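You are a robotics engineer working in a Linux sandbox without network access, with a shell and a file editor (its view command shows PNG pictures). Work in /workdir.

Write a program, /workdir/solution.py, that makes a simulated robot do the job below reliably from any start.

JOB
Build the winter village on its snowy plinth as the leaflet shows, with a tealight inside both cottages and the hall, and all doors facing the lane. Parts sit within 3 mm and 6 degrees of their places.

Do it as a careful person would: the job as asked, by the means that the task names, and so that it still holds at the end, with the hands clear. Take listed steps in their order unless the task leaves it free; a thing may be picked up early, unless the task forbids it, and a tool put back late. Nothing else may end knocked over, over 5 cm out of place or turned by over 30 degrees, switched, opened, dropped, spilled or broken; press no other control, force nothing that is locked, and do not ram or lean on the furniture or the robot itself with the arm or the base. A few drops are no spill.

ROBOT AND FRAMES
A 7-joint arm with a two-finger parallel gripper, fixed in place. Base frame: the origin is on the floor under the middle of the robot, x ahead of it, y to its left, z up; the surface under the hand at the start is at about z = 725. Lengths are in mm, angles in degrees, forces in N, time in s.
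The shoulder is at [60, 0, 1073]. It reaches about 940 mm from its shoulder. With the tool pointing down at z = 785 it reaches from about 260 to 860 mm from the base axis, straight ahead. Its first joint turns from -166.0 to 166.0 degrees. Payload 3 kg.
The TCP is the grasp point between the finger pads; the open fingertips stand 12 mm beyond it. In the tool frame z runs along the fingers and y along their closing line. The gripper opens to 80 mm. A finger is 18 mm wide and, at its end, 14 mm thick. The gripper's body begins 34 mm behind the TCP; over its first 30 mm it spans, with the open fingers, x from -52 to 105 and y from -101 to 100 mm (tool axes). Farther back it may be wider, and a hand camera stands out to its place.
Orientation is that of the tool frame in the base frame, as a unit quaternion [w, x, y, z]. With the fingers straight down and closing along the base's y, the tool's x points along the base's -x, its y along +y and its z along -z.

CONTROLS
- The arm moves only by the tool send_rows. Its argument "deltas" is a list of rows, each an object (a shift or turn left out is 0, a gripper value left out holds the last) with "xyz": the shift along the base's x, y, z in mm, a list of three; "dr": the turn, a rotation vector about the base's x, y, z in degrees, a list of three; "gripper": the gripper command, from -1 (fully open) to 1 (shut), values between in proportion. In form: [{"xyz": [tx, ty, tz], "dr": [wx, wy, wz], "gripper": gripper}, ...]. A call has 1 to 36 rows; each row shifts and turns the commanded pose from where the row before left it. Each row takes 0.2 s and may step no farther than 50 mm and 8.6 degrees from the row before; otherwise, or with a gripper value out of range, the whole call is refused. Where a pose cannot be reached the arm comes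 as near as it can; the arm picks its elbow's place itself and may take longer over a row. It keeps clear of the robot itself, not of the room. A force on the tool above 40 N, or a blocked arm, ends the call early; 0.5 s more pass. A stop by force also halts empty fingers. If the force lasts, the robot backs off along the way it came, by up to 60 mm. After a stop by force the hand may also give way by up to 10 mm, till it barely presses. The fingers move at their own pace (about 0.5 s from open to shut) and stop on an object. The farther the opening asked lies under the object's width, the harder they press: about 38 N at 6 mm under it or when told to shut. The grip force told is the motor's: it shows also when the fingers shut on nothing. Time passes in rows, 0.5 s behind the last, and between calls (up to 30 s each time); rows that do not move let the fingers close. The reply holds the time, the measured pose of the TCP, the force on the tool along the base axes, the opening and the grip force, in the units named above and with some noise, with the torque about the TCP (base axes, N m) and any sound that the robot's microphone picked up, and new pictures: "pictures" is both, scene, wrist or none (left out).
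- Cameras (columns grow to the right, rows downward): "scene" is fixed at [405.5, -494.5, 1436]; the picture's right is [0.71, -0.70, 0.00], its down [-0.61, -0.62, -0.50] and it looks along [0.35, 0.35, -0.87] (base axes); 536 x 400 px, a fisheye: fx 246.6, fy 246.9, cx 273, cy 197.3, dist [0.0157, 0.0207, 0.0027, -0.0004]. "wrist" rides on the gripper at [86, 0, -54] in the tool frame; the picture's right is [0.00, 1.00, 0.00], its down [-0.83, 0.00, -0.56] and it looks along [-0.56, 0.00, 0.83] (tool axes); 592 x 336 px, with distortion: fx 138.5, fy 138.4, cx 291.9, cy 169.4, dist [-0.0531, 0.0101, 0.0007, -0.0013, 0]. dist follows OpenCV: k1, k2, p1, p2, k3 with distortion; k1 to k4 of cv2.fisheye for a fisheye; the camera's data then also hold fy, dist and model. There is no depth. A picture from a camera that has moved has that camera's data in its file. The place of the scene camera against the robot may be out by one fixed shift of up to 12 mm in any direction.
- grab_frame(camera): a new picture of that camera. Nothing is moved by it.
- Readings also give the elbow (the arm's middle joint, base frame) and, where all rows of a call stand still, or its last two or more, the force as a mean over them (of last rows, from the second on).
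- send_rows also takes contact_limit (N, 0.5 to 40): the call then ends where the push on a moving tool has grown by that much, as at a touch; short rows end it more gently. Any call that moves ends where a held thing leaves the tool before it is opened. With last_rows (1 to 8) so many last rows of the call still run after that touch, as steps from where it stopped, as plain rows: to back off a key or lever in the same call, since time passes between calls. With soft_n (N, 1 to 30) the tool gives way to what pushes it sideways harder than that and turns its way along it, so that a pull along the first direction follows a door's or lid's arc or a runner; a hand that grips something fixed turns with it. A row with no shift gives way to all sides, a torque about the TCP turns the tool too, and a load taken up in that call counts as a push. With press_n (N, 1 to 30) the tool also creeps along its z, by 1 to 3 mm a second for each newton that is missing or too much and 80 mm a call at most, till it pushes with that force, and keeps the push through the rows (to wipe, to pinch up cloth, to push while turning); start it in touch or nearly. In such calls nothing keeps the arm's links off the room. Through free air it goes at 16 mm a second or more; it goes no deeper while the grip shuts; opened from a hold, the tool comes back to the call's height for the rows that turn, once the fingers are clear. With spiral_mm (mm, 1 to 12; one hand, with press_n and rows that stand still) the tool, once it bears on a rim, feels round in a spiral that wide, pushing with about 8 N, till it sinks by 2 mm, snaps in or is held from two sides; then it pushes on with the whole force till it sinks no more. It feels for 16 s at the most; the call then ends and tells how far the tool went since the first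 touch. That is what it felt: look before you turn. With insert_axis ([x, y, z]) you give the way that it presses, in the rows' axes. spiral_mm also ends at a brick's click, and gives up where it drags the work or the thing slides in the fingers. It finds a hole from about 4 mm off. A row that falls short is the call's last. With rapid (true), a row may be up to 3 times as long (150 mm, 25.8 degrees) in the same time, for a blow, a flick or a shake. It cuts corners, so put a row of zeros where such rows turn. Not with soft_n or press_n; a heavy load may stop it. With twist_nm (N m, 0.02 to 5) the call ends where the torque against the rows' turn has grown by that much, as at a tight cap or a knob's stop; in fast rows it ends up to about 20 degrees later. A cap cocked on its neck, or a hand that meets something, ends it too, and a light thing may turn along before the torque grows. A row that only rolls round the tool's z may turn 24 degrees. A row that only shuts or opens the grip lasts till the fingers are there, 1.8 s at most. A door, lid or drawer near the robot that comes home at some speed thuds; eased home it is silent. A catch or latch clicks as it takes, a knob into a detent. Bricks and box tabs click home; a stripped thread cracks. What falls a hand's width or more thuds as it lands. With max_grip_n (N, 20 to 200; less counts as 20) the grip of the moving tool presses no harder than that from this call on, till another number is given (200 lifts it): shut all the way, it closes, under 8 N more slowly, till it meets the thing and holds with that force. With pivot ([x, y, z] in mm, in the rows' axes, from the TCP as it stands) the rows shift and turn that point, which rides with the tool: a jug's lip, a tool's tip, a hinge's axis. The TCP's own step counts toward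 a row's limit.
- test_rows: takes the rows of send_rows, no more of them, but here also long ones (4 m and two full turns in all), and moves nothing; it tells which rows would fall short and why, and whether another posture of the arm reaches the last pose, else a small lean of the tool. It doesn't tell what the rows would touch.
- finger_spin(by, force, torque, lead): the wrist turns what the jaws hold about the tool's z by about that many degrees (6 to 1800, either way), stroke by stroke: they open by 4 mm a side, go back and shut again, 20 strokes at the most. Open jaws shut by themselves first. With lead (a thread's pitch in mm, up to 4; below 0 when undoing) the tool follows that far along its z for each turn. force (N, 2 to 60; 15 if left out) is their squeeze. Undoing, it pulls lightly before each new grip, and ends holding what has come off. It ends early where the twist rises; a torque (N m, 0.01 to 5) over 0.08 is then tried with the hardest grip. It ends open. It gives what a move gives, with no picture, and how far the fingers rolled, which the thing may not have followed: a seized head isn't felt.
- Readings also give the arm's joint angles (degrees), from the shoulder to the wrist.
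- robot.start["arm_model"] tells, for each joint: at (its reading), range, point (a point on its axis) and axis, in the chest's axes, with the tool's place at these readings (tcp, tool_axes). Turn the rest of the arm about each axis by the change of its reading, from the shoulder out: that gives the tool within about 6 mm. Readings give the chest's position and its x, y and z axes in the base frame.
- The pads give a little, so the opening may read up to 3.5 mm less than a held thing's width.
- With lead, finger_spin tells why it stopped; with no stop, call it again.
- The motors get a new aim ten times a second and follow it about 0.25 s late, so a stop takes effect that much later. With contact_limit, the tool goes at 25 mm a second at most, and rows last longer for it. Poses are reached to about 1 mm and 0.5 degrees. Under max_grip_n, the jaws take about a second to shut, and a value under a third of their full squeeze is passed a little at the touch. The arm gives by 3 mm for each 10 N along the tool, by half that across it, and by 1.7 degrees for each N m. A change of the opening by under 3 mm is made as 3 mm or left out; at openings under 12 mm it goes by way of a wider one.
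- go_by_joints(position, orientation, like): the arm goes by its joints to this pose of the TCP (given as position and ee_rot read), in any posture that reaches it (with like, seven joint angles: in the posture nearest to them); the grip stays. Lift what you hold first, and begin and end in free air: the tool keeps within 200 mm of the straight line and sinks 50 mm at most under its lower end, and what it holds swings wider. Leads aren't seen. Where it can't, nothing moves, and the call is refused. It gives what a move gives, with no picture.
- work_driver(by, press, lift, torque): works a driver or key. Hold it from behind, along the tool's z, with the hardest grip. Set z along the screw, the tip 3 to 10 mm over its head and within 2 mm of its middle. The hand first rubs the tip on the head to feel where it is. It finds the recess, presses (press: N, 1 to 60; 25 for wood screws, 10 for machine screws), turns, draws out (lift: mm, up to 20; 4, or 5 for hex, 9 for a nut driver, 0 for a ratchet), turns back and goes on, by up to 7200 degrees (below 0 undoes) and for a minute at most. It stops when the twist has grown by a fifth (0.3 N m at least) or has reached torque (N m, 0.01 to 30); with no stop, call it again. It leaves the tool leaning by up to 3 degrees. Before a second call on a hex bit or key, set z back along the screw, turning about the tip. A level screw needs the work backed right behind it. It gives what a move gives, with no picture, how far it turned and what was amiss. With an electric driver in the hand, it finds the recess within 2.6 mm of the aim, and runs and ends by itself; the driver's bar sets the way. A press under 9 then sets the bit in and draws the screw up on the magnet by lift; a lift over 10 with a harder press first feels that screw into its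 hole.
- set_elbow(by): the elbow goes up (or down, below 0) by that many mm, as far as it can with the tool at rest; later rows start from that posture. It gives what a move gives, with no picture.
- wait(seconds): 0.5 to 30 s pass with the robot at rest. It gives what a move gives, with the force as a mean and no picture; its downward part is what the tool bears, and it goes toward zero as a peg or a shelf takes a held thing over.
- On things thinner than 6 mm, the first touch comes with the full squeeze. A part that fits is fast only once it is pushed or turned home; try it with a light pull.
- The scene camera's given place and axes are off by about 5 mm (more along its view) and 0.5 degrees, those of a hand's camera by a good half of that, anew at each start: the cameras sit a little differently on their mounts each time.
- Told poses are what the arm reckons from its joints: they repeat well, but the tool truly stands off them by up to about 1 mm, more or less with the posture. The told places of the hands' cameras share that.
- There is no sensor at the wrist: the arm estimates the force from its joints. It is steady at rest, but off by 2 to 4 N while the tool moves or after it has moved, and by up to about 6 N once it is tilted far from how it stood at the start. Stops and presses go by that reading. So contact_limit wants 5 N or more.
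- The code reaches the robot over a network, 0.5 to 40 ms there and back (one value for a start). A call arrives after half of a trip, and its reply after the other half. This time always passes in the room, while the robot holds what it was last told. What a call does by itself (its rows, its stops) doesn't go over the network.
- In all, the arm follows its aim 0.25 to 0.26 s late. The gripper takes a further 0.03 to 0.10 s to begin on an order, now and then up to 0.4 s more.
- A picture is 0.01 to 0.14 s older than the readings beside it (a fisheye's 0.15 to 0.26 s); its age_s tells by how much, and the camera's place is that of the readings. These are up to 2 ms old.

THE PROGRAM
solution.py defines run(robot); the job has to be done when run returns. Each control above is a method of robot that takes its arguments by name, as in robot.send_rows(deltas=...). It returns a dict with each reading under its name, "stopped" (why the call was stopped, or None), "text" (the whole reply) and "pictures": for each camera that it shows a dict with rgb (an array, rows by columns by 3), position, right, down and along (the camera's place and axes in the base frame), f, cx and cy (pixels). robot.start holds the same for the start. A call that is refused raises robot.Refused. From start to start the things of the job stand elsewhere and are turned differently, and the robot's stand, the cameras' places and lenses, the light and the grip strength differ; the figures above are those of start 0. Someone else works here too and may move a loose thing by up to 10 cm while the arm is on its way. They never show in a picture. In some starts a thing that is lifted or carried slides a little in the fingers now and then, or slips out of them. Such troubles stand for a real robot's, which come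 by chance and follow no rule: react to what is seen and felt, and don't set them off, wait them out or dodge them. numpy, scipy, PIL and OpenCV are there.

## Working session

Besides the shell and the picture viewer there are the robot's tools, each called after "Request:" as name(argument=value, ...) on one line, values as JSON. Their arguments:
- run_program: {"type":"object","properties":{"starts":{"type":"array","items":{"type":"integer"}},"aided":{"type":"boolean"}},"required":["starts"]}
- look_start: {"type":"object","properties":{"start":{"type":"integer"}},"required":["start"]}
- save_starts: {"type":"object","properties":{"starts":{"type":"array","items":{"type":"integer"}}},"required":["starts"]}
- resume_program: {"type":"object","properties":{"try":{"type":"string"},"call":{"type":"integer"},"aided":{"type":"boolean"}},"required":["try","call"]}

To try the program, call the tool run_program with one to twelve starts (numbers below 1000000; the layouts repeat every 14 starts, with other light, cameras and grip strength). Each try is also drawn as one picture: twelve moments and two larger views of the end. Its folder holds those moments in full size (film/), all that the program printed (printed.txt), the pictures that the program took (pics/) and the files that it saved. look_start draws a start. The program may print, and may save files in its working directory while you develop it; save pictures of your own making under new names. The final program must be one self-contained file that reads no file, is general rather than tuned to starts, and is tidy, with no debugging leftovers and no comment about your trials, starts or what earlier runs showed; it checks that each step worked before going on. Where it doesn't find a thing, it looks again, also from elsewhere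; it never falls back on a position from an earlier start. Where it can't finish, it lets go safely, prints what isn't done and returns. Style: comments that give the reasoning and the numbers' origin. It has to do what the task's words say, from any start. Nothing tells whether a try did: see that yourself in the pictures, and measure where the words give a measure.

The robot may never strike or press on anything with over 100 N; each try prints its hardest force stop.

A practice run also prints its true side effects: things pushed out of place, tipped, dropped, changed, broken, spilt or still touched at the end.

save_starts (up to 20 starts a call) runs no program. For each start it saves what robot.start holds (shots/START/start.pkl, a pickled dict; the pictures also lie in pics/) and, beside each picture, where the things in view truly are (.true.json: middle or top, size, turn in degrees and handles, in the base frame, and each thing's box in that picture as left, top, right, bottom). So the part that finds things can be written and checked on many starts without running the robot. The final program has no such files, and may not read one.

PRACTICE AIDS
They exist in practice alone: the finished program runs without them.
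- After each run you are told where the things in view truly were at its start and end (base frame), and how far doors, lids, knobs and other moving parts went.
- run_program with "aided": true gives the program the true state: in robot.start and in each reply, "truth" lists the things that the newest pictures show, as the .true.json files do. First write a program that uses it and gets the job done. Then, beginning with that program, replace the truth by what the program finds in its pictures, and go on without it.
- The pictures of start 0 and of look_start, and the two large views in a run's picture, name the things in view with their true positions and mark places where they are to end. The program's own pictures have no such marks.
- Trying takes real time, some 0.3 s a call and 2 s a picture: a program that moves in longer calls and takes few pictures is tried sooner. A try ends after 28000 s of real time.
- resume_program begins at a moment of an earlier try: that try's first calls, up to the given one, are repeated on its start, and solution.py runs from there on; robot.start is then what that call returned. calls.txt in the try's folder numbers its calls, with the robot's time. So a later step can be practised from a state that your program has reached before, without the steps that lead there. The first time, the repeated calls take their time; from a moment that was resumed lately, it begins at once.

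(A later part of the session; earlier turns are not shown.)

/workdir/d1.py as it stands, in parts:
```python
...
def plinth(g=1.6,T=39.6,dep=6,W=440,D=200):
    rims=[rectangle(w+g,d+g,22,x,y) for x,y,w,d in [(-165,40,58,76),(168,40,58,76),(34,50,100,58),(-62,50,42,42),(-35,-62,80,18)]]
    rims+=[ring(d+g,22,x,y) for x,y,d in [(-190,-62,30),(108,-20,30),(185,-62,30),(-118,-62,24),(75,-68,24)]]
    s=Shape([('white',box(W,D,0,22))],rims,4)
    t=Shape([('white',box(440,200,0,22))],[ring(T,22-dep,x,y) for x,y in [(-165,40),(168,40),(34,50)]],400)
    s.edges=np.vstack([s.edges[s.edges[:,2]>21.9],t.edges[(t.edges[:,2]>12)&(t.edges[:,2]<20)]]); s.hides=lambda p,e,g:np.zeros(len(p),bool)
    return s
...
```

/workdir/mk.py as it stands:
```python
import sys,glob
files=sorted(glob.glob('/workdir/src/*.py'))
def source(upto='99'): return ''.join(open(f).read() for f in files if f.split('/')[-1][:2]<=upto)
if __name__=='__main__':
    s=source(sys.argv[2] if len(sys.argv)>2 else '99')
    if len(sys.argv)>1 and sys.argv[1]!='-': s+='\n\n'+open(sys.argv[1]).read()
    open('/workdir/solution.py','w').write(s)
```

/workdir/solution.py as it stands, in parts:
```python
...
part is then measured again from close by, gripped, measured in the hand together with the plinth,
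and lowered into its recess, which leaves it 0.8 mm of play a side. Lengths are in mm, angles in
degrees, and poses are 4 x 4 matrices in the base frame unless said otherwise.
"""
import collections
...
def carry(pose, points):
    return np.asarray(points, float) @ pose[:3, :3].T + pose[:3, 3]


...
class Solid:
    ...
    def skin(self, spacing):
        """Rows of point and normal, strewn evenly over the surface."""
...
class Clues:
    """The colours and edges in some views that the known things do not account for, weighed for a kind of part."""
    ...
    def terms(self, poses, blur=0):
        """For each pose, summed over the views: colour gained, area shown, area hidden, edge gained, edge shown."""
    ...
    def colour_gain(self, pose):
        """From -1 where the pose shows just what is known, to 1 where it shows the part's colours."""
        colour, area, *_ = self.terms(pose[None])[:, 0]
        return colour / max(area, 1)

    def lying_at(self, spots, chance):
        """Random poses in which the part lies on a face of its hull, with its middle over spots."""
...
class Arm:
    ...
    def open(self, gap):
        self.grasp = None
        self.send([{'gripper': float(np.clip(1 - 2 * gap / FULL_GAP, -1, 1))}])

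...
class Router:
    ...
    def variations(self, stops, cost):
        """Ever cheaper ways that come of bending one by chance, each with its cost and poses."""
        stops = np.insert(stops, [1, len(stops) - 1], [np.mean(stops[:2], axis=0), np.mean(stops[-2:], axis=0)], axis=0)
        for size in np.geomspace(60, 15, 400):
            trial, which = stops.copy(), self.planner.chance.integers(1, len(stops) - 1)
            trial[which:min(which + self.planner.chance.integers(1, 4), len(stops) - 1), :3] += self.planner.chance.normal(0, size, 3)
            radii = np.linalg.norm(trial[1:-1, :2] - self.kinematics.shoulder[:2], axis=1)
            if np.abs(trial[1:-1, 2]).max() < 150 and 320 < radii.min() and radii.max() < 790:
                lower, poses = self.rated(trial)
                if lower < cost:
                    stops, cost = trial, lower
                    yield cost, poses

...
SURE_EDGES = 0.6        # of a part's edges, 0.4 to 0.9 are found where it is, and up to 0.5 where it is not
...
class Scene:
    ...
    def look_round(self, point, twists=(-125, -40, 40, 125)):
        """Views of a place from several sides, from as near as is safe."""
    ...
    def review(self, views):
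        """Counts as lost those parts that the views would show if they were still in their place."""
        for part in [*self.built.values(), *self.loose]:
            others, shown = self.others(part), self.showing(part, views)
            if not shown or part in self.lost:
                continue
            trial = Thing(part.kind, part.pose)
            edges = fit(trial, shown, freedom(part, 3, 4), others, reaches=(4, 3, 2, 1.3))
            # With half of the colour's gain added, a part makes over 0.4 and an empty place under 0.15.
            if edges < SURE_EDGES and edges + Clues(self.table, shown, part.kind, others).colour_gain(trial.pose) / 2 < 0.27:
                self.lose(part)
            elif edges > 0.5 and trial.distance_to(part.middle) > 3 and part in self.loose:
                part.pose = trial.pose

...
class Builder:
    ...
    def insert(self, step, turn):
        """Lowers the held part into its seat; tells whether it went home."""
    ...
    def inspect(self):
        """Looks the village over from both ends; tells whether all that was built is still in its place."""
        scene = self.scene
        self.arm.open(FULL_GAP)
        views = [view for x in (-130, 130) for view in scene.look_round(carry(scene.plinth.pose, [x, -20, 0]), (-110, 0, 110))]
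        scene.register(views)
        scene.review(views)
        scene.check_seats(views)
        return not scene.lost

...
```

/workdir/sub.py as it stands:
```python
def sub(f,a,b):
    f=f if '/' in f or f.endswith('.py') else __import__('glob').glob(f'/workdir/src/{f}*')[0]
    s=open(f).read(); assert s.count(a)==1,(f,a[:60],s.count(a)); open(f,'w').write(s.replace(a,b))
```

```bash
cd /workdir; cat src/30_view.py src/45_seek.py
```

```text
# ------------------------------------------------------------------------------------ pictures

CLEAR_EDGE = 0.08       # contrast from which an edge stands well above the pictures' grain


class Camera:
    """The hand's camera: its lens, and its true place on the tool as far as it is known."""

    def __init__(self, start):
        picture = start['pictures']['wrist']
        self.focal = np.array([picture['f'], picture.get('fy', picture['f'])])
        # The told centre counts from the first pixel's corner, arrays from its middle.
        self.centre = np.array([picture['cx'], picture['cy']]) - 0.5
        self.dist = np.array(picture['dist'], float)
        self.told_mount = frame(CAMERA_PLACE)
        self.told_mount[:3, :3] = told_pose(start)[:3, :3].T @ self.axes(picture)
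        self.mount = self.told_mount.copy()
        rows, columns = picture['rgb'].shape[:2]
        self.all_rays = unit(self.rays(np.stack(np.meshgrid(np.arange(columns), np.arange(rows)), -1)))

    @staticmethod
    def axes(picture):
        return Rotation.from_matrix(np.c_[picture['right'], picture['down'], picture['along']]).as_matrix()

    def project(self, points):
        """Pixels of points given in the camera's frame; those behind it fall far outside."""
        k1, k2, p1, p2, k3 = self.dist
        depth = np.maximum(points[..., 2], 1e-3)
        x, y = (np.clip(points[..., i] / depth, -4, 4) for i in (0, 1))
        r2 = x * x + y * y
        gain = 1 + r2 * (k1 + r2 * (k2 + r2 * k3))
        return np.stack([x * gain + 2 * p1 * x * y + p2 * (r2 + 2 * x * x),
                         y * gain + p1 * (r2 + 2 * y * y) + 2 * p2 * x * y], -1) * self.focal + self.centre

    def rays(self, pixels):
        flat = ((np.asarray(pixels, float) - self.centre) / self.focal).reshape(-1, 1, 2)
        ideal = cv2.undistortPointsIter(flat, np.eye(3), self.dist, None, None, (cv2.TERM_CRITERIA_COUNT, 30, 0))
        return np.c_[ideal.reshape(-1, 2), np.ones(len(flat))]


def told_pose(reply):
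    pose = frame(reply['position'])
    pose[:3, :3] = Rotation.from_quat(np.roll(reply['ee_rot'], -1)).as_matrix()
    return pose


def sample(image, pixels):
    """The image, interpolated at pixels of any leading shape."""
    flat = pixels.reshape(-1, 2).astype(np.float32)
    rows = np.pad(flat, ((0, 1024 - len(flat) % 1024), (0, 0))).reshape(-1, 1024, 2)
    values = cv2.remap(image, rows, None, cv2.INTER_CUBIC, borderMode=cv2.BORDER_REPLICATE)
    return values.reshape(-1, *image.shape[2:])[:len(flat)].reshape(*pixels.shape[:-1], *image.shape[2:])


class View:
    """One picture of the hand's camera, with the pose of the tool and of its fingers."""

    def __init__(self, camera, reply):
        picture = reply['pictures']['wrist']
        self.camera = camera
        # The picture's axes are told more finely than the tool's quaternion.
        self.tool = frame(reply['position'])
        self.tool[:3, :3] = camera.axes(picture) @ camera.told_mount[:3, :3].T
        self.hand = hand_outline(round(reply['finger_gap']))
        # Lenses blur light, not its coded values: edges lie true only in linear light.
        self.light = cv2.GaussianBlur((picture['rgb'].astype(np.float32) / 255) ** 2.2, (0, 0), 0.6)
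        self.colours = None

    def free(self):
        """1 where the picture looks past the hand, 0 on the hand and along the border."""
        rows, columns = self.light.shape[:2]
        pixels = np.stack(np.meshgrid(np.arange(1.5, columns, 4), np.arange(1.5, rows, 4)), -1)
        far = carry(self.camera.mount, 300 * self.camera.rays(pixels))
        hidden = self.hand.hides(far, self.camera.mount[:3, 3], 2).reshape(pixels.shape[:2])
        hidden[[0, -1]] = hidden[:, [0, -1]] = True
        return cv2.resize((~hidden).astype(np.uint8), (columns, rows), interpolation=cv2.INTER_NEAREST)

    @property
    def pose(self):
        return self.tool @ self.camera.mount

    def project(self, points):
        return self.camera.project(carry(invert(self.pose), points))

    def shows(self, points, others=()):
        """Whether points are in the picture and hidden by neither the hand nor other things."""
        pixels = self.project(points)
        seen = ((pixels > 5) & (pixels < np.array(self.light.shape[1::-1]) - 6)).all(axis=1)
        for other in (Thing(self.hand, self.tool), *others):
            seen[seen] = ~other.hides(points[seen], self.pose[:3, 3], 1.5)
        return seen

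    def paint(self, image, corner, points, value):
        """Fills the outline of points in a cutting of the picture that begins at corner."""
        outline = cv2.convexHull(((self.project(points) - corner).clip(-2000, 2000) * 16).round().astype(np.int32))
        cv2.fillConvexPoly(image, outline, value, shift=4)

    def crests(self, blur):
        """For each pixel, the products xx, xy, yy of the light's slope, scaled to about 1 on any clear edge."""
        light = cv2.GaussianBlur(self.light, (0, 0), blur) if blur else self.light
        across, down = (cv2.Scharr(light, -1, *order) / 32 for order in ((1, 0), (0, 1)))
        products = np.stack([across * across, across * down, down * down], -1).sum(axis=2)
        products /= light.mean(axis=2, keepdims=True) + 0.01
        peaks = cv2.dilate(products[..., 0] + products[..., 2], np.ones((3 + 2 * round(blur),) * 2))
        return products / (peaks[..., None] + (CLEAR_EDGE / (2 + blur)) ** 2)

    def find_edges(self, points, directions, reach):
        """Looks for the edge near each point, across its direction and up to reach pixels away.

        Returns the pixels found, the normals searched along and the edges' contrast.
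        """
        pixels = self.project(points)
        along = unit(self.project(points + 0.5 * directions) - pixels)
        normals = along[:, ::-1] * (1, -1)
        offsets = np.arange(-reach - 1, reach + 1.1, 0.25)
        lines = pixels[:, None] + offsets[:, None] * normals[:, None]
        profile = sum(sample(self.light, lines + k * along[:, None]) for k in (-1, 0, 1)) / 3
        slope = np.linalg.norm(profile[:, 4:] - profile[:, :-4], axis=2)
        offsets = offsets[2:-2]
        # Contrast is judged against the local light, so that dark edges count like bright ones.
        contrast = slope / np.sqrt(profile[:, 2:-2].mean(axis=2).clip(0) + 0.01)
        peaks = (slope[:, 1:-1] >= slope[:, :-2]) & (slope[:, 1:-1] > slope[:, 2:])
        merit = peaks * np.sqrt(contrast[:, 1:-1]) * np.exp(-0.5 * (offsets[1:-1] / reach) ** 2)
        rows, best = np.arange(len(points)), merit.argmax(axis=1) + 1
        before, peak, after = (slope[rows, best + k] for k in (-1, 0, 1))
        shift = offsets[best] + 0.125 * np.clip((after - before) / (2 * peak - before - after + 1e-9), -1, 1)
        return pixels + shift[:, None] * normals, normals, contrast[rows, best] * (merit.max(axis=1) > 0)


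def edges_in(view, thing, others):
    """The thing's edge samples that a view shows, in the thing's own frame."""
    eye = view.pose[:3, 3]
    edges = thing.shape.seen_edges(carry(invert(thing.pose), eye))
    return edges[view.shows(carry(thing.pose, edges[:, :3]), in_the_way(others, eye, thing))]


def in_sight(view, thing, others):
    """The share of the thing's edges that a view shows, of those that face it."""
    return len(edges_in(view, thing, others)) / len(thing.shape.seen_edges(carry(invert(thing.pose), view.pose[:3, 3])))


def in_the_way(others, eye, thing):
    """Those of the other things that come near the line of sight to a thing."""
    sight = thing.middle - eye

    def is_near(other):
        along = np.clip((other.middle - eye) @ sight / (sight @ sight), 0, 1)
        return np.linalg.norm(eye + along * sight - other.middle) < other.shape.size + thing.shape.size

    return [other for other in others if other is not thing and is_near(other)]


def fit(thing, views, spread, others=(), reaches=(3, 2, 1.3), axes=np.eye(3), calibrate=False):
    """Moves a thing till its edges lie on those in the views; returns the share of them that do.

    spread tells how far the pose may be out, along and about the given axes. With calibrate, the
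    camera's place on the tool is fitted as well. Round by round, edges are sought less far away.
    """
    camera, probe = views[0].camera, 0.05
    freedoms = np.kron(np.eye(2), axes.T) * np.array(spread)[:, None]
    # The camera's place is told to about 3 mm and 0.3 degrees.
    slack = np.diag([3, 3, 3, 0.3, 0.3, 0.3]) if calibrate else np.zeros((0, 6))
    first, amounts, share = thing.pose, np.zeros(6 + len(slack)), 0.0
    if calibrate:
        amounts[6:] = step_between(camera.told_mount, camera.mount) / slack.diagonal()
    shown = [(view, edges) for view in views if len(edges := edges_in(view, thing, others)) >= 8]
    for reach in reaches if shown else ():
        misses, rates, weights = [], [], []
        for view, edges in shown:
            local, points = edges[:, :3], carry(thing.pose, edges[:, :3])
            found, normals, contrast = view.find_edges(points, edges[:, 3:6] @ thing.pose[:3, :3].T, reach)
            pixels = view.project(points)
            moved = [view.project(carry(nudge(thing.pose, probe * step), local)) for step in freedoms]
            moved += [camera.project(carry(invert(view.tool @ nudge(camera.mount, probe * step)), points))
                      for step in slack]
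            rates.append(((np.array(moved) - pixels) * normals).sum(axis=2).T / probe)
            misses.append(((found - pixels) * normals).sum(axis=1))
            weights.append(np.clip(contrast / CLEAR_EDGE, 0, 1) ** 2)
        misses, rates, weights = (np.concatenate(rows) for rows in (misses, rates, weights))
        change = np.zeros(len(amounts))
        for _ in range(8):
            # Far misses are other edges. Neighbouring samples err alike, so each counts for a pixel.
            trust = weights / (1 + ((misses - rates @ change) / (reach / 4)) ** 2)
            change = np.linalg.solve((rates.T * trust) @ rates + np.eye(len(amounts)),
                                     (rates.T * trust) @ misses - amounts)
        amounts += change
        thing.pose = nudge(first, amounts[:6] @ freedoms)
        if calibrate:
            camera.mount = nudge(camera.told_mount, amounts[6:] @ slack)
        share = np.mean(weights * (np.abs(misses - rates @ change) < 0.6))
    return share


# ------------------------------------------------------------------- seeking a part in any pose

EDGE_WORTH = 6.0        # a millimetre of edge that is found counts like so many mm^2 of colour
CHANCE_EDGE = 0.25      # how well an edge that is not there fits by chance
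PAINTS = ['mat', 'white', 'wood', 'black', None, *HUES]


def shade_of(table, view, paint):
    """How well each pixel has a paint. White in the shade is as grey as the mat; None is any paint."""
    if paint == 'white':
        return np.maximum(table.colour(view, 'white'), table.colour(view, 'mat') / 2)
    if paint == 'wood':
        return np.max([table.colour(view, name) for name in ('cream', 'brown')], axis=0)
    return table.colour(view, paint) if paint else np.full(view.free.shape, 0.5, np.float32)


def expect(table, view, known):
    """For each pixel: how far off the known things are, how well it has their paint, and whether they show an edge."""
    eye, rays = view.pose[:3, 3], view.camera.all_rays @ view.pose[:3, :3].T
    depths = (eye[2] - table.pose[2, 3]) / np.maximum(-rays[:, 2], 1e-3)
    paints = np.where(table.inside(eye + depths[:, None] * rays) > 10, PAINTS.index('mat'), PAINTS.index(None))
    for thing in known:
        sight, back = thing.middle - eye, invert(thing.pose)
        near = np.flatnonzero((np.linalg.norm(np.cross(rays, sight), axis=1) < thing.shape.size)
                              & (rays @ sight > -thing.shape.size))
        line = carry(back, eye), rays[near] @ back[:3, :3].T
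        for solid in thing.shape.solids:
            enter, leave = solid.span(*line)
            for hollow in thing.shape.hollows:
                first, last = hollow.span(*line)
                enter = np.where((first <= enter) & (enter < last), last, enter)
            hit = (enter < leave) & (enter < depths[near])
            depths[near[hit]], paints[near[hit]] = enter[hit], PAINTS.index(solid.colour)
    shape, lines = view.free.shape, np.zeros_like(view.free)
    ground = carry(invert(table.plinth.pose), eye + depths[:, None] * rays).reshape(*shape, 3)
    depths, paints = depths.reshape(shape), paints.reshape(shape)
    for outline, paint in [(rim, 'wood') for rim in RECESSES] + [(lane, 'white') for lane in LANES]:
        patch = np.zeros_like(lines)
        view.paint(patch, 0, carry(table.plinth.pose, outline), 1)
        patch = (patch > 0) & (np.abs(ground[..., 2] - RECESS_FLOOR) < 8)
        paints[patch], lines[patch] = PAINTS.index(paint), 1
        depths[patch] += 15
    for thing in known:
        edges = carry(thing.pose, edges_in(view, thing, known)[:, :3])
        for pixel in view.project(edges):
            cv2.circle(lines, tuple(pixel.round().astype(int)), 1, 1, -1)
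    # The doors and windows of known parts are edges too.
    lines[paints > PAINTS.index('white')] = 1
    usual = sum(shade_of(table, view, paint) * (paints == index) for index, paint in enumerate(PAINTS))
    return depths, usual, cv2.dilate(lines, np.ones((3, 3))) > 0


class Clues:
    """The colours and edges in some views that the known things do not account for, weighed for a kind of part."""

    def __init__(self, table, views, kind, known):
        self.views, self.kind = views, kind
        solids, paints = kind.shape.solids, [None, *kind.colours]
        self.spacing = np.sqrt(sum(solid.hull.area for solid in solids) / 300)
        skins = [solid.skin(self.spacing) for solid in solids]
        skin = np.vstack([np.c_[rows, np.full(len(rows), paints.index(solid.colour))] for rows, solid in zip(skins, solids)])
        self.skin = skin[kind.shape.distance(skin[:, :3] + skin[:, 3:6]) > 0]
        edges = kind.shape.edges[kind.shape.distance(kind.shape.edges[:, :3]) > -0.1]
        self.stride = len(edges) // 400 + 1
        self.edges = edges[::self.stride]
        self.maps = []
        for view in views:
            depths, usual, lines = expect(table, view, known)
            gains = np.stack([shade_of(table, view, paint) - usual for paint in paints], -1)
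            crests = {blur: np.where(lines[..., None], np.float32([CHANCE_EDGE, 0, CHANCE_EDGE]),
                                     cv2.GaussianBlur(view.crests(blur), (0, 0), 0.4 + blur / 2)) for blur in (0, 1, 2)}
            self.maps.append((depths * view.free, gains, crests))

    def terms(self, poses, blur=0):
        """For each pose, summed over the views: colour gained, area shown, area hidden, edge gained, edge shown."""
        sums = np.zeros((5, len(poses)))
        for view, (depths, gains, crests) in zip(self.views, self.maps):
            into = (invert(view.pose) @ poses).astype(np.float32)
            eyes = invert(into)[:, :3, 3]

            def facing(rows, column):
                normals = rows[:, column:column + 3]
                return (eyes @ normals.T - (rows[:, :3] * normals).sum(axis=1)) / np.linalg.norm(eyes, axis=1)[:, None]

            def look_up(which, points):
                points = np.einsum('nij,nj->ni', into[which, :3, :3], points.astype(np.float32)) + into[which, :3, 3]
                pixels = view.camera.project(points)
                column, row = (pixels + 0.5).astype(int).clip(0, np.array(depths.shape[::-1]) - 1).T
                return pixels, (row, column), depths[row, column] - np.linalg.norm(points, axis=1)

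            slant = facing(self.skin, 3)
            which, spot = np.nonzero(slant > 0)
            _, at, before = look_up(which, self.skin[spot, :3])
            area, shown = slant[which, spot] * self.spacing ** 2, before > -4
            for row, values in enumerate((gains[(*at, self.skin[spot, 6].astype(int))] * shown, shown, ~shown & (depths[at] > 0))):
                sums[row] += np.bincount(which, area * values, len(poses))
            left, right = facing(self.edges, 6), facing(self.edges, 9)
            sharp = (self.edges[:, 6:9] * self.edges[:, 9:]).sum(axis=1) < 0.85
            which, spot = np.nonzero((left * right < 0) | (sharp & (left > 0) & (not self.kind.shape.dark)))
            pixels, at, before = look_up(which, self.edges[spot, :3])
            x, y = unit(look_up(which, self.edges[spot, :3] + self.edges[spot, 3:6])[0] - pixels).T
            found = (crests[blur][at] * np.c_[y * y, -2 * x * y, x * x]).sum(axis=1)
            length = self.stride * self.kind.shape.spacing * (before > -4)
            sums[3] += np.bincount(which, length * (found - CHANCE_EDGE), len(poses))
            sums[4] += np.bincount(which, length, len(poses))
        return sums

    def scores(self, poses, blur=0):
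        """How much of the clues each pose accounts for. What it would hide behind other things counts against it."""
        colour, _, hidden, edge, _ = np.hstack([self.terms(poses[i:i + 1000], blur) for i in range(0, len(poses), 1000)])
        return colour - 0.2 * hidden + EDGE_WORTH * edge

    def colour_gain(self, pose):
        """From -1 where the pose shows just what is known, to 1 where it shows the part's colours."""
        colour, area, *_ = self.terms(pose[None])[:, 0]
        return colour / max(area, 1)

    def lying_at(self, spots, chance):
        """Random poses in which the part lies on a face of its hull, with its middle over spots."""
        shape = self.kind.shape
        normals = Solid(shape.corners).skin(4)[:, 3:]
        downs = np.where(chance.random((len(spots), 1)) < 0.2, (0, 0, -1), chance.choice(normals, len(spots)))
        poses = np.tile(np.eye(4), (len(spots), 1, 1))
        angles = np.c_[chance.uniform(0, 2 * np.pi, len(spots)), np.arccos(-downs[:, 2].clip(-1, 1)),
                       -np.arctan2(downs[:, 1], downs[:, 0])]
        poses[:, :3, :3] = Rotation.from_euler('ZYZ', angles).as_matrix()
        poses[:, :2, 3] = spots[:, :2] - (poses[:, :3, :3] @ shape.middle)[:, :2]
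        poses[:, 2, 3] = spots[:, 2] - (poses[:, 2, :3] @ shape.corners.T).min(axis=1)
        return poses

    def distinct(self, poses, scores, count):
        """The best of the poses that differ from all better ones by more than the part's symmetry."""
        order, chosen = np.argsort(-scores)[:30 * count], []
        middles = carry_all(poses, self.kind.shape.middle[None])[:, 0]
        for index in order:
            same = (np.linalg.norm(middles[chosen] - middles[index], axis=1) < 12) & (poses[chosen, :3, 2] @ poses[index, :3, 2] > 0.9)
            if self.kind.period:
                along = np.abs(poses[chosen, :3, 0] @ poses[index, :3, 0])
                same &= (along > 0.9) | ((along < 0.43) & (self.kind.period == 90))
            if not same.any() and len(chosen) < count:
                chosen.append(index)
        return poses[chosen]

    def seek(self, spots, guess, chance):
        """The likeliest poses, the best first: many are tried over spots, and the better ones are varied ever less."""
        centre = frame(self.kind.shape.middle)
        poses = self.lying_at(spots, chance)
        best = np.argsort(-self.scores(poses, 2))[:60]
        poses = np.r_[poses[best], self.lying_at(np.repeat(spots[best], 60, axis=0) + chance.normal(0, (8, 8, 0), (3600, 3)), chance)]
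        poses = np.r_[self.distinct(poses, self.scores(poses, 2), 30), [guess]]
        for size, blur, count in ((6, 2, 30), (5, 2, 30), (4, 2, 24), (3, 1, 20), (3, 1, 16), (2, 1, 12), (2, 1, 10), (1.5, 1, 8),
                                  (1, 0, 8), (1, 0, 6), (0.6, 0, 6)):
            steps = chance.normal(0, size, (60, 6)) * (1, 1, 0.6, 2.5, 2.5, 2.5)
            # Most parts lie flat, so many steps keep to the level. The first step is none.
            steps[:24, 2:5] = steps[0] = 0
            varied = np.array([nudge(pose @ centre, steps) for pose in poses]) @ invert(centre)
            scores = self.scores(varied.reshape(-1, 4, 4), blur).reshape(len(poses), -1)
            poses = self.distinct(varied[np.arange(len(poses)), scores.argmax(axis=1)], scores.max(axis=1), count)
        return poses
```

```bash
cd /workdir; cat src/40_find.py; awk 'length>120{print FILENAME":"FNR": "length}' src/*.py; python -m pyflakes --version 2>&1 | head -1
```

```text
# ------------------------------------------------------------------------------ finding things

# Hue and its spread in the plane of log(red / green) and log(blue / green), measured against grey.
HUES = {'red': (0, 12), 'brown': (-33, 20), 'cream': (-72, 14), 'amber': (-70, 20),
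        'green': (-137, 13), 'teal': (-161, 10), 'blue': (132, 25)}
SNOW_TO_MAT = 3.2       # how much brighter the plinth is than the grey mat
LEAST_MERIT = 0.15
SHARP_RANGE = 600.0     # from farther away a small part covers too few pixels to tell


def grid(pose, width, depth, cell):
    """Rows of points that cover a rectangle round the pose's origin."""
    x, y = np.meshgrid(np.arange(-width / 2, width / 2 + 1, cell), np.arange(-depth / 2, depth / 2 + 1, cell))
    return carry(pose, np.stack([x, y, 0 * x], -1))


def mosaic(views, images, points, others=()):
    """The mean of the views' images at a grid of points; near views count more."""
    flat = points.reshape(-1, 3)
    total, weight = np.zeros(len(flat)), np.full(len(flat), 0.02)
    for view, image in zip(views, images):
        trust = ramp(np.linalg.norm(flat - view.pose[:3, 3], axis=1), SHARP_RANGE + 150, 200) ** 2
        near = np.flatnonzero(trust)
        pixels = view.project(flat[near])
        seen = sample(view.free, pixels) > 0
        for other in others:
            seen &= ~other.hides(flat[near], view.pose[:3, 3], 3)
        total[near[seen]] += trust[near[seen]] * sample(image, pixels[seen])
        weight[near[seen]] += trust[near[seen]]
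    return (total / weight).reshape(points.shape[:2]).astype(np.float32)


def match_plans(layers, points, yaws):
    """How well plans fit their mosaics at each point of the grid, and at which of the yaws.

    A layer is a mosaic with a plan: outlines painted over one another, each with 1 where the
    mosaic should be high, -1 where it should be low, or 0.
    """
    across = points[0, 1] - points[0, 0]
    cell, turn = np.linalg.norm(across), np.degrees(np.arctan2(across[1], across[0]))
    matches = np.zeros((len(yaws), *points.shape[:2]), np.float32)
    for match, yaw in zip(matches, yaws):
        for flat, plan in layers:
            half = int(np.linalg.norm(plan[0][0], axis=1).max() / cell) + 1
            shades = np.zeros((2 * half + 1, 2 * half + 1), np.float32)
            for outline, shade in plan:
                corners = carry(frame(yaw=yaw - turn), outline)[:, :2] / cell + half
                cv2.fillConvexPoly(shades, (corners * 16).round().astype(np.int32), shade, shift=4)
            shades /= np.where(shades > 0, (shades > 0).sum(), (shades < 0).sum())
            match += cv2.filter2D(flat, -1, shades, borderType=cv2.BORDER_CONSTANT)
    return matches.max(axis=0), np.array(yaws)[matches.argmax(axis=0)]


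def best_places(layers, points, yaws, count=1):
    match, yaw = match_plans(layers, points, yaws)
    peaks = np.flatnonzero((match == cv2.dilate(match, np.ones((7, 7)))) & (match >= 0.4 * match.max()))
    peaks = peaks[np.argsort(-match.flat[peaks])][:count]
    return [frame(points.reshape(-1, 3)[peak], yaw.flat[peak]) for peak in peaks]


def widened(outline, by):
    """A round or rectangular outline, moved outwards by so much."""
    half = np.abs(outline[:, :2]).max(axis=0)
    return outline * (*((half + by).clip(0) / half), 0)


def find_plinth(views, height):
    """Seeks a bright slab with dark recesses, which needs no knowledge of the light."""
    points = grid(frame([450, 100, height + PLINTH_TOP]), 1500, 1700, 5)
    blues = [np.log(view.light[..., 2] + 0.02) for view in views]
    flat = mosaic(views, [blue - cv2.blur(blue, (61, 61)) for blue in blues], points)
    plan = [(rectangle(490, 250, 0), -1), (rectangle(440, 200, 0), 1)] + [(rim, -1) for rim in RECESSES]
    return raised(best_places([(flat, plan)], points, range(0, 360, 3))[0], -PLINTH_TOP)


class Table:
    """The grey mat with the kit on it. Its y points away from the robot, at the wall behind it."""

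    def __init__(self, plinth, views, shoulder):
        self.plinth, self.leaflet = plinth, []
        away = np.sign(plinth.pose[:2, 1] @ (plinth.pose[:2, 3] - shoulder[:2]))
        self.pose, self.size = frame(plinth.pose[:3, 3], yaw_of(plinth.pose) + 90 - 90 * away), (900, 400)
        # The light's colour is the same in all pictures, and the snow shows it.
        snow = np.median(np.vstack([self.snow_in(view) for view in views]), axis=0)
        self.cast = snow / snow[1]

    def snow_in(self, view):
        points = raised(self.plinth.pose, PLINTH_TOP)
        points = grid(points, 420, 180, 15).reshape(-1, 3)
        return sample(view.light, view.project(points[view.shows(points)]))

    def colour(self, view, name):
        """How well each pixel of the view has the colour (0 to 1)."""
        if view.colours is None:
            light = view.light / self.cast
            light = np.log(light / self.exposure(view, light) + 0.02)
            red, blue, shade = light[..., 0] - light[..., 1], light[..., 2] - light[..., 1], light.mean(axis=2)
            strength, hue = np.hypot(red, blue), np.degrees(np.arctan2(blue, red))
            found = {paint: ramp(strength, 0.12, 0.3) * np.exp(-0.25 * (wrap(hue - middle) / spread) ** 4)
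                     for paint, (middle, spread) in HUES.items()}
            found['amber'] *= ramp(shade, -1.2, -0.6)
            found['white'] = ramp(strength, 0.3, 0.18) * ramp(shade, 0.25, 0.6)
            found['black'] = ramp(strength, 0.4, 0.25) * ramp(shade, -0.5, -1.1)
            found['mat'] = ramp(strength, 0.18, 0.1) * ramp(np.abs(shade + 0.2), 0.9, 0.7)
            view.colours = {paint: (255 * image).astype(np.uint8) for paint, image in found.items()}
        return view.colours[name] / np.float32(255)

    def exposure(self, view, light):
        """How bright the mat is in this picture: each one is exposed anew."""
        points = grid(self.pose, *self.size, 20).reshape(-1, 3)
        points = points[np.linalg.norm(points - view.pose[:3, 3], axis=1) < SHARP_RANGE]
        spots = sample(light, view.project(points[view.shows(points, [self.plinth, *self.leaflet])])).clip(1e-3)
        grey = spots[np.ptp(np.log(spots), axis=1) < 0.15]
        if len(grey) >= 20:
            return np.median(grey)
        snow = self.snow_in(view)
        return np.median(snow[:, 1]) / SNOW_TO_MAT if len(snow) >= 20 else np.median(light)

    def measure(self, views):
        """Finds the rectangle that holds the most mat and the least else."""
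        cell = 10.0
        points = grid(self.pose, 1800, 1200, cell)
        mat = mosaic(views, [self.colour(view, 'mat') for view in views], points, self.leaflet)
        for thing in (self.plinth, *self.leaflet):
            mat[thing.shape.distance(carry(invert(thing.pose), points) + (0, 0, 1)) < 10] = 1
        best, middle = (-np.inf,), np.array(mat.shape[::-1]) // 2
        for turn in np.arange(-15, 15.1, 0.5):
            turned = cv2.warpAffine(mat, cv2.getRotationMatrix2D(middle.astype(float), turn, 1), mat.shape[::-1]) - 0.45
            spans = [slice(at - 10, at + 10) for at in middle]
            for axis in (0, 1) * 2:
                gains = turned[spans[1]].sum(axis=0) if axis == 0 else turned[:, spans[0]].sum(axis=1)
                sums, at = np.r_[0, gains.cumsum()], middle[axis]
                spans[axis] = slice(sums[:at].argmin(), at + sums[at:].argmax())
            best = max(best, (turned[spans[1], spans[0]].sum(), turn, spans), key=lambda entry: entry[0])
        _, turn, spans = best
        centre = (np.array([span.start + span.stop - 1 for span in spans]) / 2 - middle) * cell
        self.pose = self.pose @ frame(yaw=turn) @ frame([*centre, 0])
        self.size = tuple((span.stop - span.start) * cell for span in spans)

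    def find_leaflet(self, views):
        """Seeks the white card's lower edge behind the plinth; tells how well its outline fits."""
        points = grid(self.pose, *self.size, 5)
        white = mosaic(views, [self.colour(view, 'white') for view in views], points)
        white[self.plinth.shape.distance(carry(invert(self.plinth.pose), points) + (0, 0, 1)) < 20] = 0
        plan = [(rectangle(470, 80, 0, y=-87), -1), (rectangle(420, 50, 0, y=-72), 1)]
        foot = best_places([(white, plan)], points, yaw_of(self.pose) + np.arange(-30, 31))[0]
        # White parts beside it mislead along that edge, so its ends are sought higher up.
        face = foot @ frame([0, -38, 140]) @ frame(yaw=90, pitch=-66.6) @ frame(yaw=-90)
        strip = mosaic(views, [self.colour(view, 'white') for view in views], grid(face, 900, 100, 5)).mean(axis=0)
        shift = 5 * np.convolve(strip, np.ones(85), 'same').argmax() - 450
        leaflet = Thing(LEAFLET, foot @ frame([shift, 0, 0]))
        self.leaflet = [leaflet]
        return fit(leaflet, views, upright(LEAFLET, 10, 2), reaches=(5, 3, 2))

    def inside(self, points):
        """How far points lie inside the mat's edges."""
        return (np.array(self.size) / 2 - np.abs(carry(invert(self.pose), points)[..., :2])).min(axis=-1)

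    def ground(self, points):
        """The height of the mat or of the plinth's top, whichever lies under points."""
        x, y, _ = np.moveaxis(np.abs(carry(invert(self.plinth.pose), points)), -1, 0)
        return self.plinth.pose[2, 3] + PLINTH_TOP * ((x < PLINTH.shape.high[0]) & (y < PLINTH.shape.high[1]))

    def likeness(self, thing, views, others=()):
        """How well the thing's colours fill its outline in the views and end there (up to 1).

        None if no view shows enough of it.
        """
        paints = thing.kind.colours
        sums, weights = np.zeros((2, len(paints))), np.zeros((2, len(paints)))
        for view in views:
            eye = view.pose[:3, 3]
            pixels = view.project(carry(thing.pose, thing.shape.corners))
            low = np.maximum(pixels.min(axis=0) - 5, 0).astype(int)
            high = np.minimum(pixels.max(axis=0) + 6, view.free.shape[::-1]).astype(int)
            distance = np.linalg.norm(thing.middle - eye)
            if (high - low < 8).any() or distance > SHARP_RANGE + thing.shape.size or np.abs(pixels).max() > 1500:
                continue
            window = np.s_[low[1]:high[1], low[0]:high[0]]
            labels, free = np.zeros(high[::-1] - low[::-1], np.uint8), view.free[window].copy()
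            for solid in thing.shape.solids:
                if solid.colour:
                    view.paint(labels, low, carry(thing.pose, solid.corners), paints.index(solid.colour) + 1)
            if len(thing.shape.rims) == 2:
                # The ground shows through a box that is open at both ends.
                openings = np.zeros((2, *free.shape), np.uint8)
                for opening, rim in zip(openings, thing.shape.rims):
                    view.paint(opening, low, carry(thing.pose, rim), 1)
                free[openings.all(axis=0)] = 0
            for other in in_the_way(others, eye, thing):
                # A nearer thing hides this one. A farther one only says nothing about its surround.
                cover = np.zeros_like(free)
                for solid in other.shape.solids:
                    view.paint(cover, low, carry(other.pose, solid.corners), 1)
                in_front = other.hides(thing.middle[None], eye, thing.shape.size / 2)[0]
                free[(cover > 0) & ((in_front and other.kind is not PLINTH) | (labels == 0))] = 0
            free = free > 0
            if (free & (labels > 0)).sum() < 0.35 * max((labels > 0).sum(), 20):
                continue
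            near, far = (cv2.dilate(labels, np.ones((k, k), np.uint8)) > 0 for k in (3, 7))
            for index, paint in enumerate(paints):
                image = self.colour(view, paint)[window]
                for side, region in enumerate((labels == index + 1, far & ~near)):
                    sums[side, index] += image[region & free].sum()
                    weights[side, index] += (region & free).sum()
        if not weights[0].any():
            return None
        # Small marks such as a chimney or a flame count for more than their area.
        fill, spill = sums / np.maximum(weights, 1)
        return np.average(fill - spill, weights=np.sqrt(weights[0]))

    def merit(self, thing, views, others, shift=4):
        """Fits a standing part to the nearest views; tells how well its outline and colours agree."""
        near = sorted(views, key=lambda view: np.linalg.norm(view.pose[:3, 3] - thing.middle))[:8]
        edges = fit(thing, near, upright(thing.kind, shift, 5), others, reaches=(4, 3, 2, 1.3, 1.3))
        likeness = self.likeness(thing, near, others)
        return None if likeness is None else likeness * edges

    def candidates(self, kind, count, views, others, points):
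        """The likeliest upright places of a kind of part on a grid of points, each with its merit."""
        free = self.inside(points) > -10
        for other in others:
            free &= other.shape.distance(carry(invert(other.pose), points) + (0, 0, 10)) > 0
        layers = []
        for colour in kind.colours:
            # A point inside a part has the part's colour from wherever it is seen.
            outline, heights = kind.footprint(colour)
            images = [self.colour(view, colour) for view in views]
            flat = np.min([mosaic(views, images, points + (0, 0, z), self.leaflet) for z in heights], axis=0)
            plan = [(widened(outline, by), shade) for by, shade in ((11, -1), (2, 0), (-2, 1))]
            layers.append((flat * free, plan + [(widened(rim, -5), 0) for rim in kind.shape.rims]))
        things = [Thing(kind, pose) for pose in best_places(layers, points, range(0, kind.period or 1, 6), count)]
        return [(self.merit(thing, views, others) or 0, thing) for thing in things]

    def find_parts(self, kinds, views, others):
        """One upright part for each of kinds, as far as the views show them; the surest claim first."""
        wanted, found = collections.Counter(kinds), []
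        points = grid(self.pose, *self.size, 4)
        entries = [entry for kind, count in wanted.items()
                   for entry in self.candidates(kind, count + 3, views, others, points)]
        for merit, thing in sorted(entries, key=lambda entry: -entry[0]):
            if merit > LEAST_MERIT and wanted[thing.kind] and not any(overlap(thing, other) for other in found):
                wanted[thing.kind] -= 1
                found.append(thing)
        return found


def overlap(thing, other):
    """Whether two things would stand deep in one another."""
    return thing.distance_to(other.middle) < 15 or max(thing.depth_in(other), other.depth_in(thing)) > 4


def door_sign(part, views, others):
    """How strongly the front's marks show where the part's pose has them (about 1); None if that wall is unseen.

    A wall counts as seen where a millimetre of it covers 0.14 pixels even when foreshortened.
    """
    marks, plain, weights = part.kind.front
    spots, best, sign = carry(part.pose, [(x, part.shape.low[1], z) for x, z in marks + plain]), 0.14, None
    for view in views:
        sight = view.pose[:3, 3] - spots.mean(axis=0)
        clarity = view.camera.focal[0] * (-part.pose[:3, 1] @ sight) / (sight @ sight)
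        if clarity > best and view.shows(spots, in_the_way(others, view.pose[:3, 3], part)).all():
            tones = np.log(sample(view.light, view.project(spots)).clip(0) + 0.005) @ weights
            sign, best = np.median(tones[:len(marks)]) - np.median(tones[len(marks):]), clarity
    return sign


def look_alikes(part, upside_down):
    """The part in all poses that have its outline; a plain box has it upside down as well."""
    turns = [frame(yaw=yaw) for yaw in range(0, 360, part.kind.period or 360)]
    if upside_down and part.kind.front:
        turns += [turn @ frame([0, 0, part.shape.high[2]], pitch=180) for turn in turns]
    return [Thing(part.kind, part.pose @ turn) for turn in turns]


def upright(kind, shift, turn):
    """How far the pose of a thing that stands on a known level may be out."""
    return [shift, shift, 0.01, 0.01, 0.01, turn if kind.period else 0.01]


def stands(part):
    return tilt_of(part.pose) < 1


def freedom(part, shift, turn):
    """How far the pose of a part may be out, whether it stands or not."""
    return upright(part.kind, shift, turn) if stands(part) else [shift] * 3 + [turn] * 3
src/45_seek.py:63: 125
src/45_seek.py:97: 131
src/45_seek.py:112: 121
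src/45_seek.py:138: 135
src/45_seek.py:151: 134
src/45_seek.py:153: 130
src/60_plan.py:444: 134
src/70_scene.py:186: 125
src/80_job.py:254: 127
python3.13: No module named pyflakes
```

```bash
cd /workdir; cat > /tmp/e1.py <<'EOF'
import sys; sys.path.insert(0,'/workdir')
from sub import sub
sub('45','''        skin = np.vstack([np.c_[rows, np.full(len(rows), paints.index(solid.colour))] for rows, solid in zip(skins, solids)])
''','''        skin = np.vstack([np.c_[rows, np.full(len(rows), paints.index(solid.colour))]
                          for rows, solid in zip(skins, solids)])
''')
sub('45','''            for row, values in enumerate((gains[(*at, self.skin[spot, 6].astype(int))] * shown, shown, ~shown & (depths[at] > 0))):
''','''            gained, hidden = gains[(*at, self.skin[spot, 6].astype(int))] * shown, ~shown & (depths[at] > 0)
            for row, values in enumerate((gained, shown, hidden)):
''')
sub('45','''        colour, _, hidden, edge, _ = np.hstack([self.terms(poses[i:i + 1000], blur) for i in range(0, len(poses), 1000)])
''','''        batches = np.array_split(poses, len(poses) // 1000 + 1)
        colour, _, hidden, edge = np.hstack([self.terms(batch, blur) for batch in batches])
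''')
sub('45','''area hidden, edge gained, edge shown."""
        sums = np.zeros((5, len(poses)))''','''area hidden and edge gained."""
        sums = np.zeros((4, len(poses)))''')
sub('45','''            sums[4] += np.bincount(which, length, len(poses))
''','')
sub('45','''            same = (np.linalg.norm(middles[chosen] - middles[index], axis=1) < 12) & (poses[chosen, :3, 2] @ poses[index, :3, 2] > 0.9)
''','''            same = np.linalg.norm(middles[chosen] - middles[index], axis=1) < 12
            same &= poses[chosen, :3, 2] @ poses[index, :3, 2] > 0.9
''')
sub('45','''        poses = np.r_[poses[best], self.lying_at(np.repeat(spots[best], 60, axis=0) + chance.normal(0, (8, 8, 0), (3600, 3)), chance)]
''','''        nearby = np.repeat(spots[best], 60, axis=0)
        poses = np.r_[poses[best], self.lying_at(nearby + chance.normal(0, (8, 8, 0), nearby.shape), chance)]
''')
sub('45','''        for size, blur, count in ((6, 2, 30), (5, 2, 30), (4, 2, 24), (3, 1, 20), (3, 1, 16), (2, 1, 12), (2, 1, 10), (1.5, 1, 8),
                                  (1, 0, 8), (1, 0, 6), (0.6, 0, 6)):
''','''        for size, blur, count in NARROWING:
''')
sub('45','''PAINTS = [''','''# The rounds of a search: the size of its steps, the blur of the edges in pixels, and how many poses are kept.
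NARROWING = ((6, 2, 30), (5, 2, 30), (4, 2, 24), (3, 1, 20), (3, 1, 16), (2, 1, 12), (2, 1, 10), (1.5, 1, 8),
             (1, 0, 8), (1, 0, 6), (0.6, 0, 6))
PAINTS = [''')
sub('60','''        stops = np.insert(stops, [1, len(stops) - 1], [np.mean(stops[:2], axis=0), np.mean(stops[-2:], axis=0)], axis=0)
        for size in np.geomspace(60, 15, 400):
            trial, which = stops.copy(), self.planner.chance.integers(1, len(stops) - 1)
            trial[which:min(which + self.planner.chance.integers(1, 4), len(stops) - 1), :3] += self.planner.chance.normal(0, size, 3)
''','''        chance, halfway = self.planner.chance, [np.mean(stops[:2], axis=0), np.mean(stops[-2:], axis=0)]
        stops = np.insert(stops, [1, len(stops) - 1], halfway, axis=0)
        for size in np.geomspace(60, 15, 400):
            trial, which = stops.copy(), chance.integers(len(stops) - 2)
            trial[1:-1][which:which + chance.integers(1, 4), :3] += chance.normal(0, size, 3)
''')
sub('70','''            if edges < SURE_EDGES and edges + Clues(self.table, shown, part.kind, others).colour_gain(trial.pose) / 2 < 0.27:
''','''            if (edges < SURE_EDGES
                    and edges + Clues(self.table, shown, part.kind, others).colour_gain(trial.pose) / 2 < 0.27):
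''')
sub('80','''        views = [view for x in (-130, 130) for view in scene.look_round(carry(scene.plinth.pose, [x, -20, 0]), (-110, 0, 110))]
''','''        ends = carry(scene.plinth.pose, [(-130, -20, 0), (130, -20, 0)])
        views = [view for end in ends for view in scene.look_round(end, (-110, 0, 110))]
''')
sub('40','''LEAST_MERIT = 0.15
''','''LEAST_MERIT = 0.15      # a part's colours and outline agree by more than this; a chance likeness does not
''')
sub('00','''and lowered into its recess, which leaves it 0.8 mm of play a side. Lengths are in mm, angles in
degrees, and poses are 4 x 4 matrices in the base frame unless said otherwise.
''','''and lowered into its recess, which leaves it 0.8 mm of play a side. A part that has been moved or has
slipped is sought afresh in any pose, and stood up if it lies. At the end the village is looked over.

Lengths are in mm, angles in degrees, and poses are 4 x 4 matrices in the base frame unless said
otherwise.
''')
EOF
python /tmp/e1.py; awk 'length>120{print FILENAME":"FNR": "length}' src/*.py; python mk.py -; python - <<'EOF'
import ast,re,collections
s=open('/workdir/solution.py').read(); t=ast.parse(s)
names=collections.Counter(re.findall(r'[A-Za-z_]\w*',s))
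for n in ast.walk(t):
    if isinstance(n,(ast.FunctionDef,ast.ClassDef)) and names[n.name]<2: print('unused def',n.name)
    if isinstance(n,ast.Name) and isinstance(n.ctx,ast.Store) and names[n.id]<2: print('unused name',n.id)
    if isinstance(n,ast.Attribute) and isinstance(n.ctx,ast.Store) and len(re.findall(r'\.'+n.attr+r'\b',s))<2: print('unused attr',n.attr)
    if isinstance(n,ast.FunctionDef):
        used={x.id for x in ast.walk(n) if isinstance(x,ast.Name) and isinstance(x.ctx,ast.Load)}
        for x in ast.walk(n):
            if isinstance(x,ast.Name) and isinstance(x.ctx,ast.Store) and x.id not in used and x.id!='_': print('unused local',n.name,x.id)
        for a in n.args.args:
            if a.arg not in used and a.arg!='self': print('unused arg',n.name,a.arg)
print(re.findall(r'\n{4,}',s))
EOF
```

```text
unused local match_plans match
unused local match_plans match
[]
```

```bash
cd /workdir; rm -rf src_v4; cp -r src src_v4; (cat x_stat.py; echo; echo "DROPS=0.4; CAP=1700"; echo "wrapm(Builder,'push',lambda b,r,part:dbg('NOTE push',part.kind.name,r,at()))") > x_drop.py; python mk.py x_drop.py; python -c "import solution"
```

```text
(no output)
```

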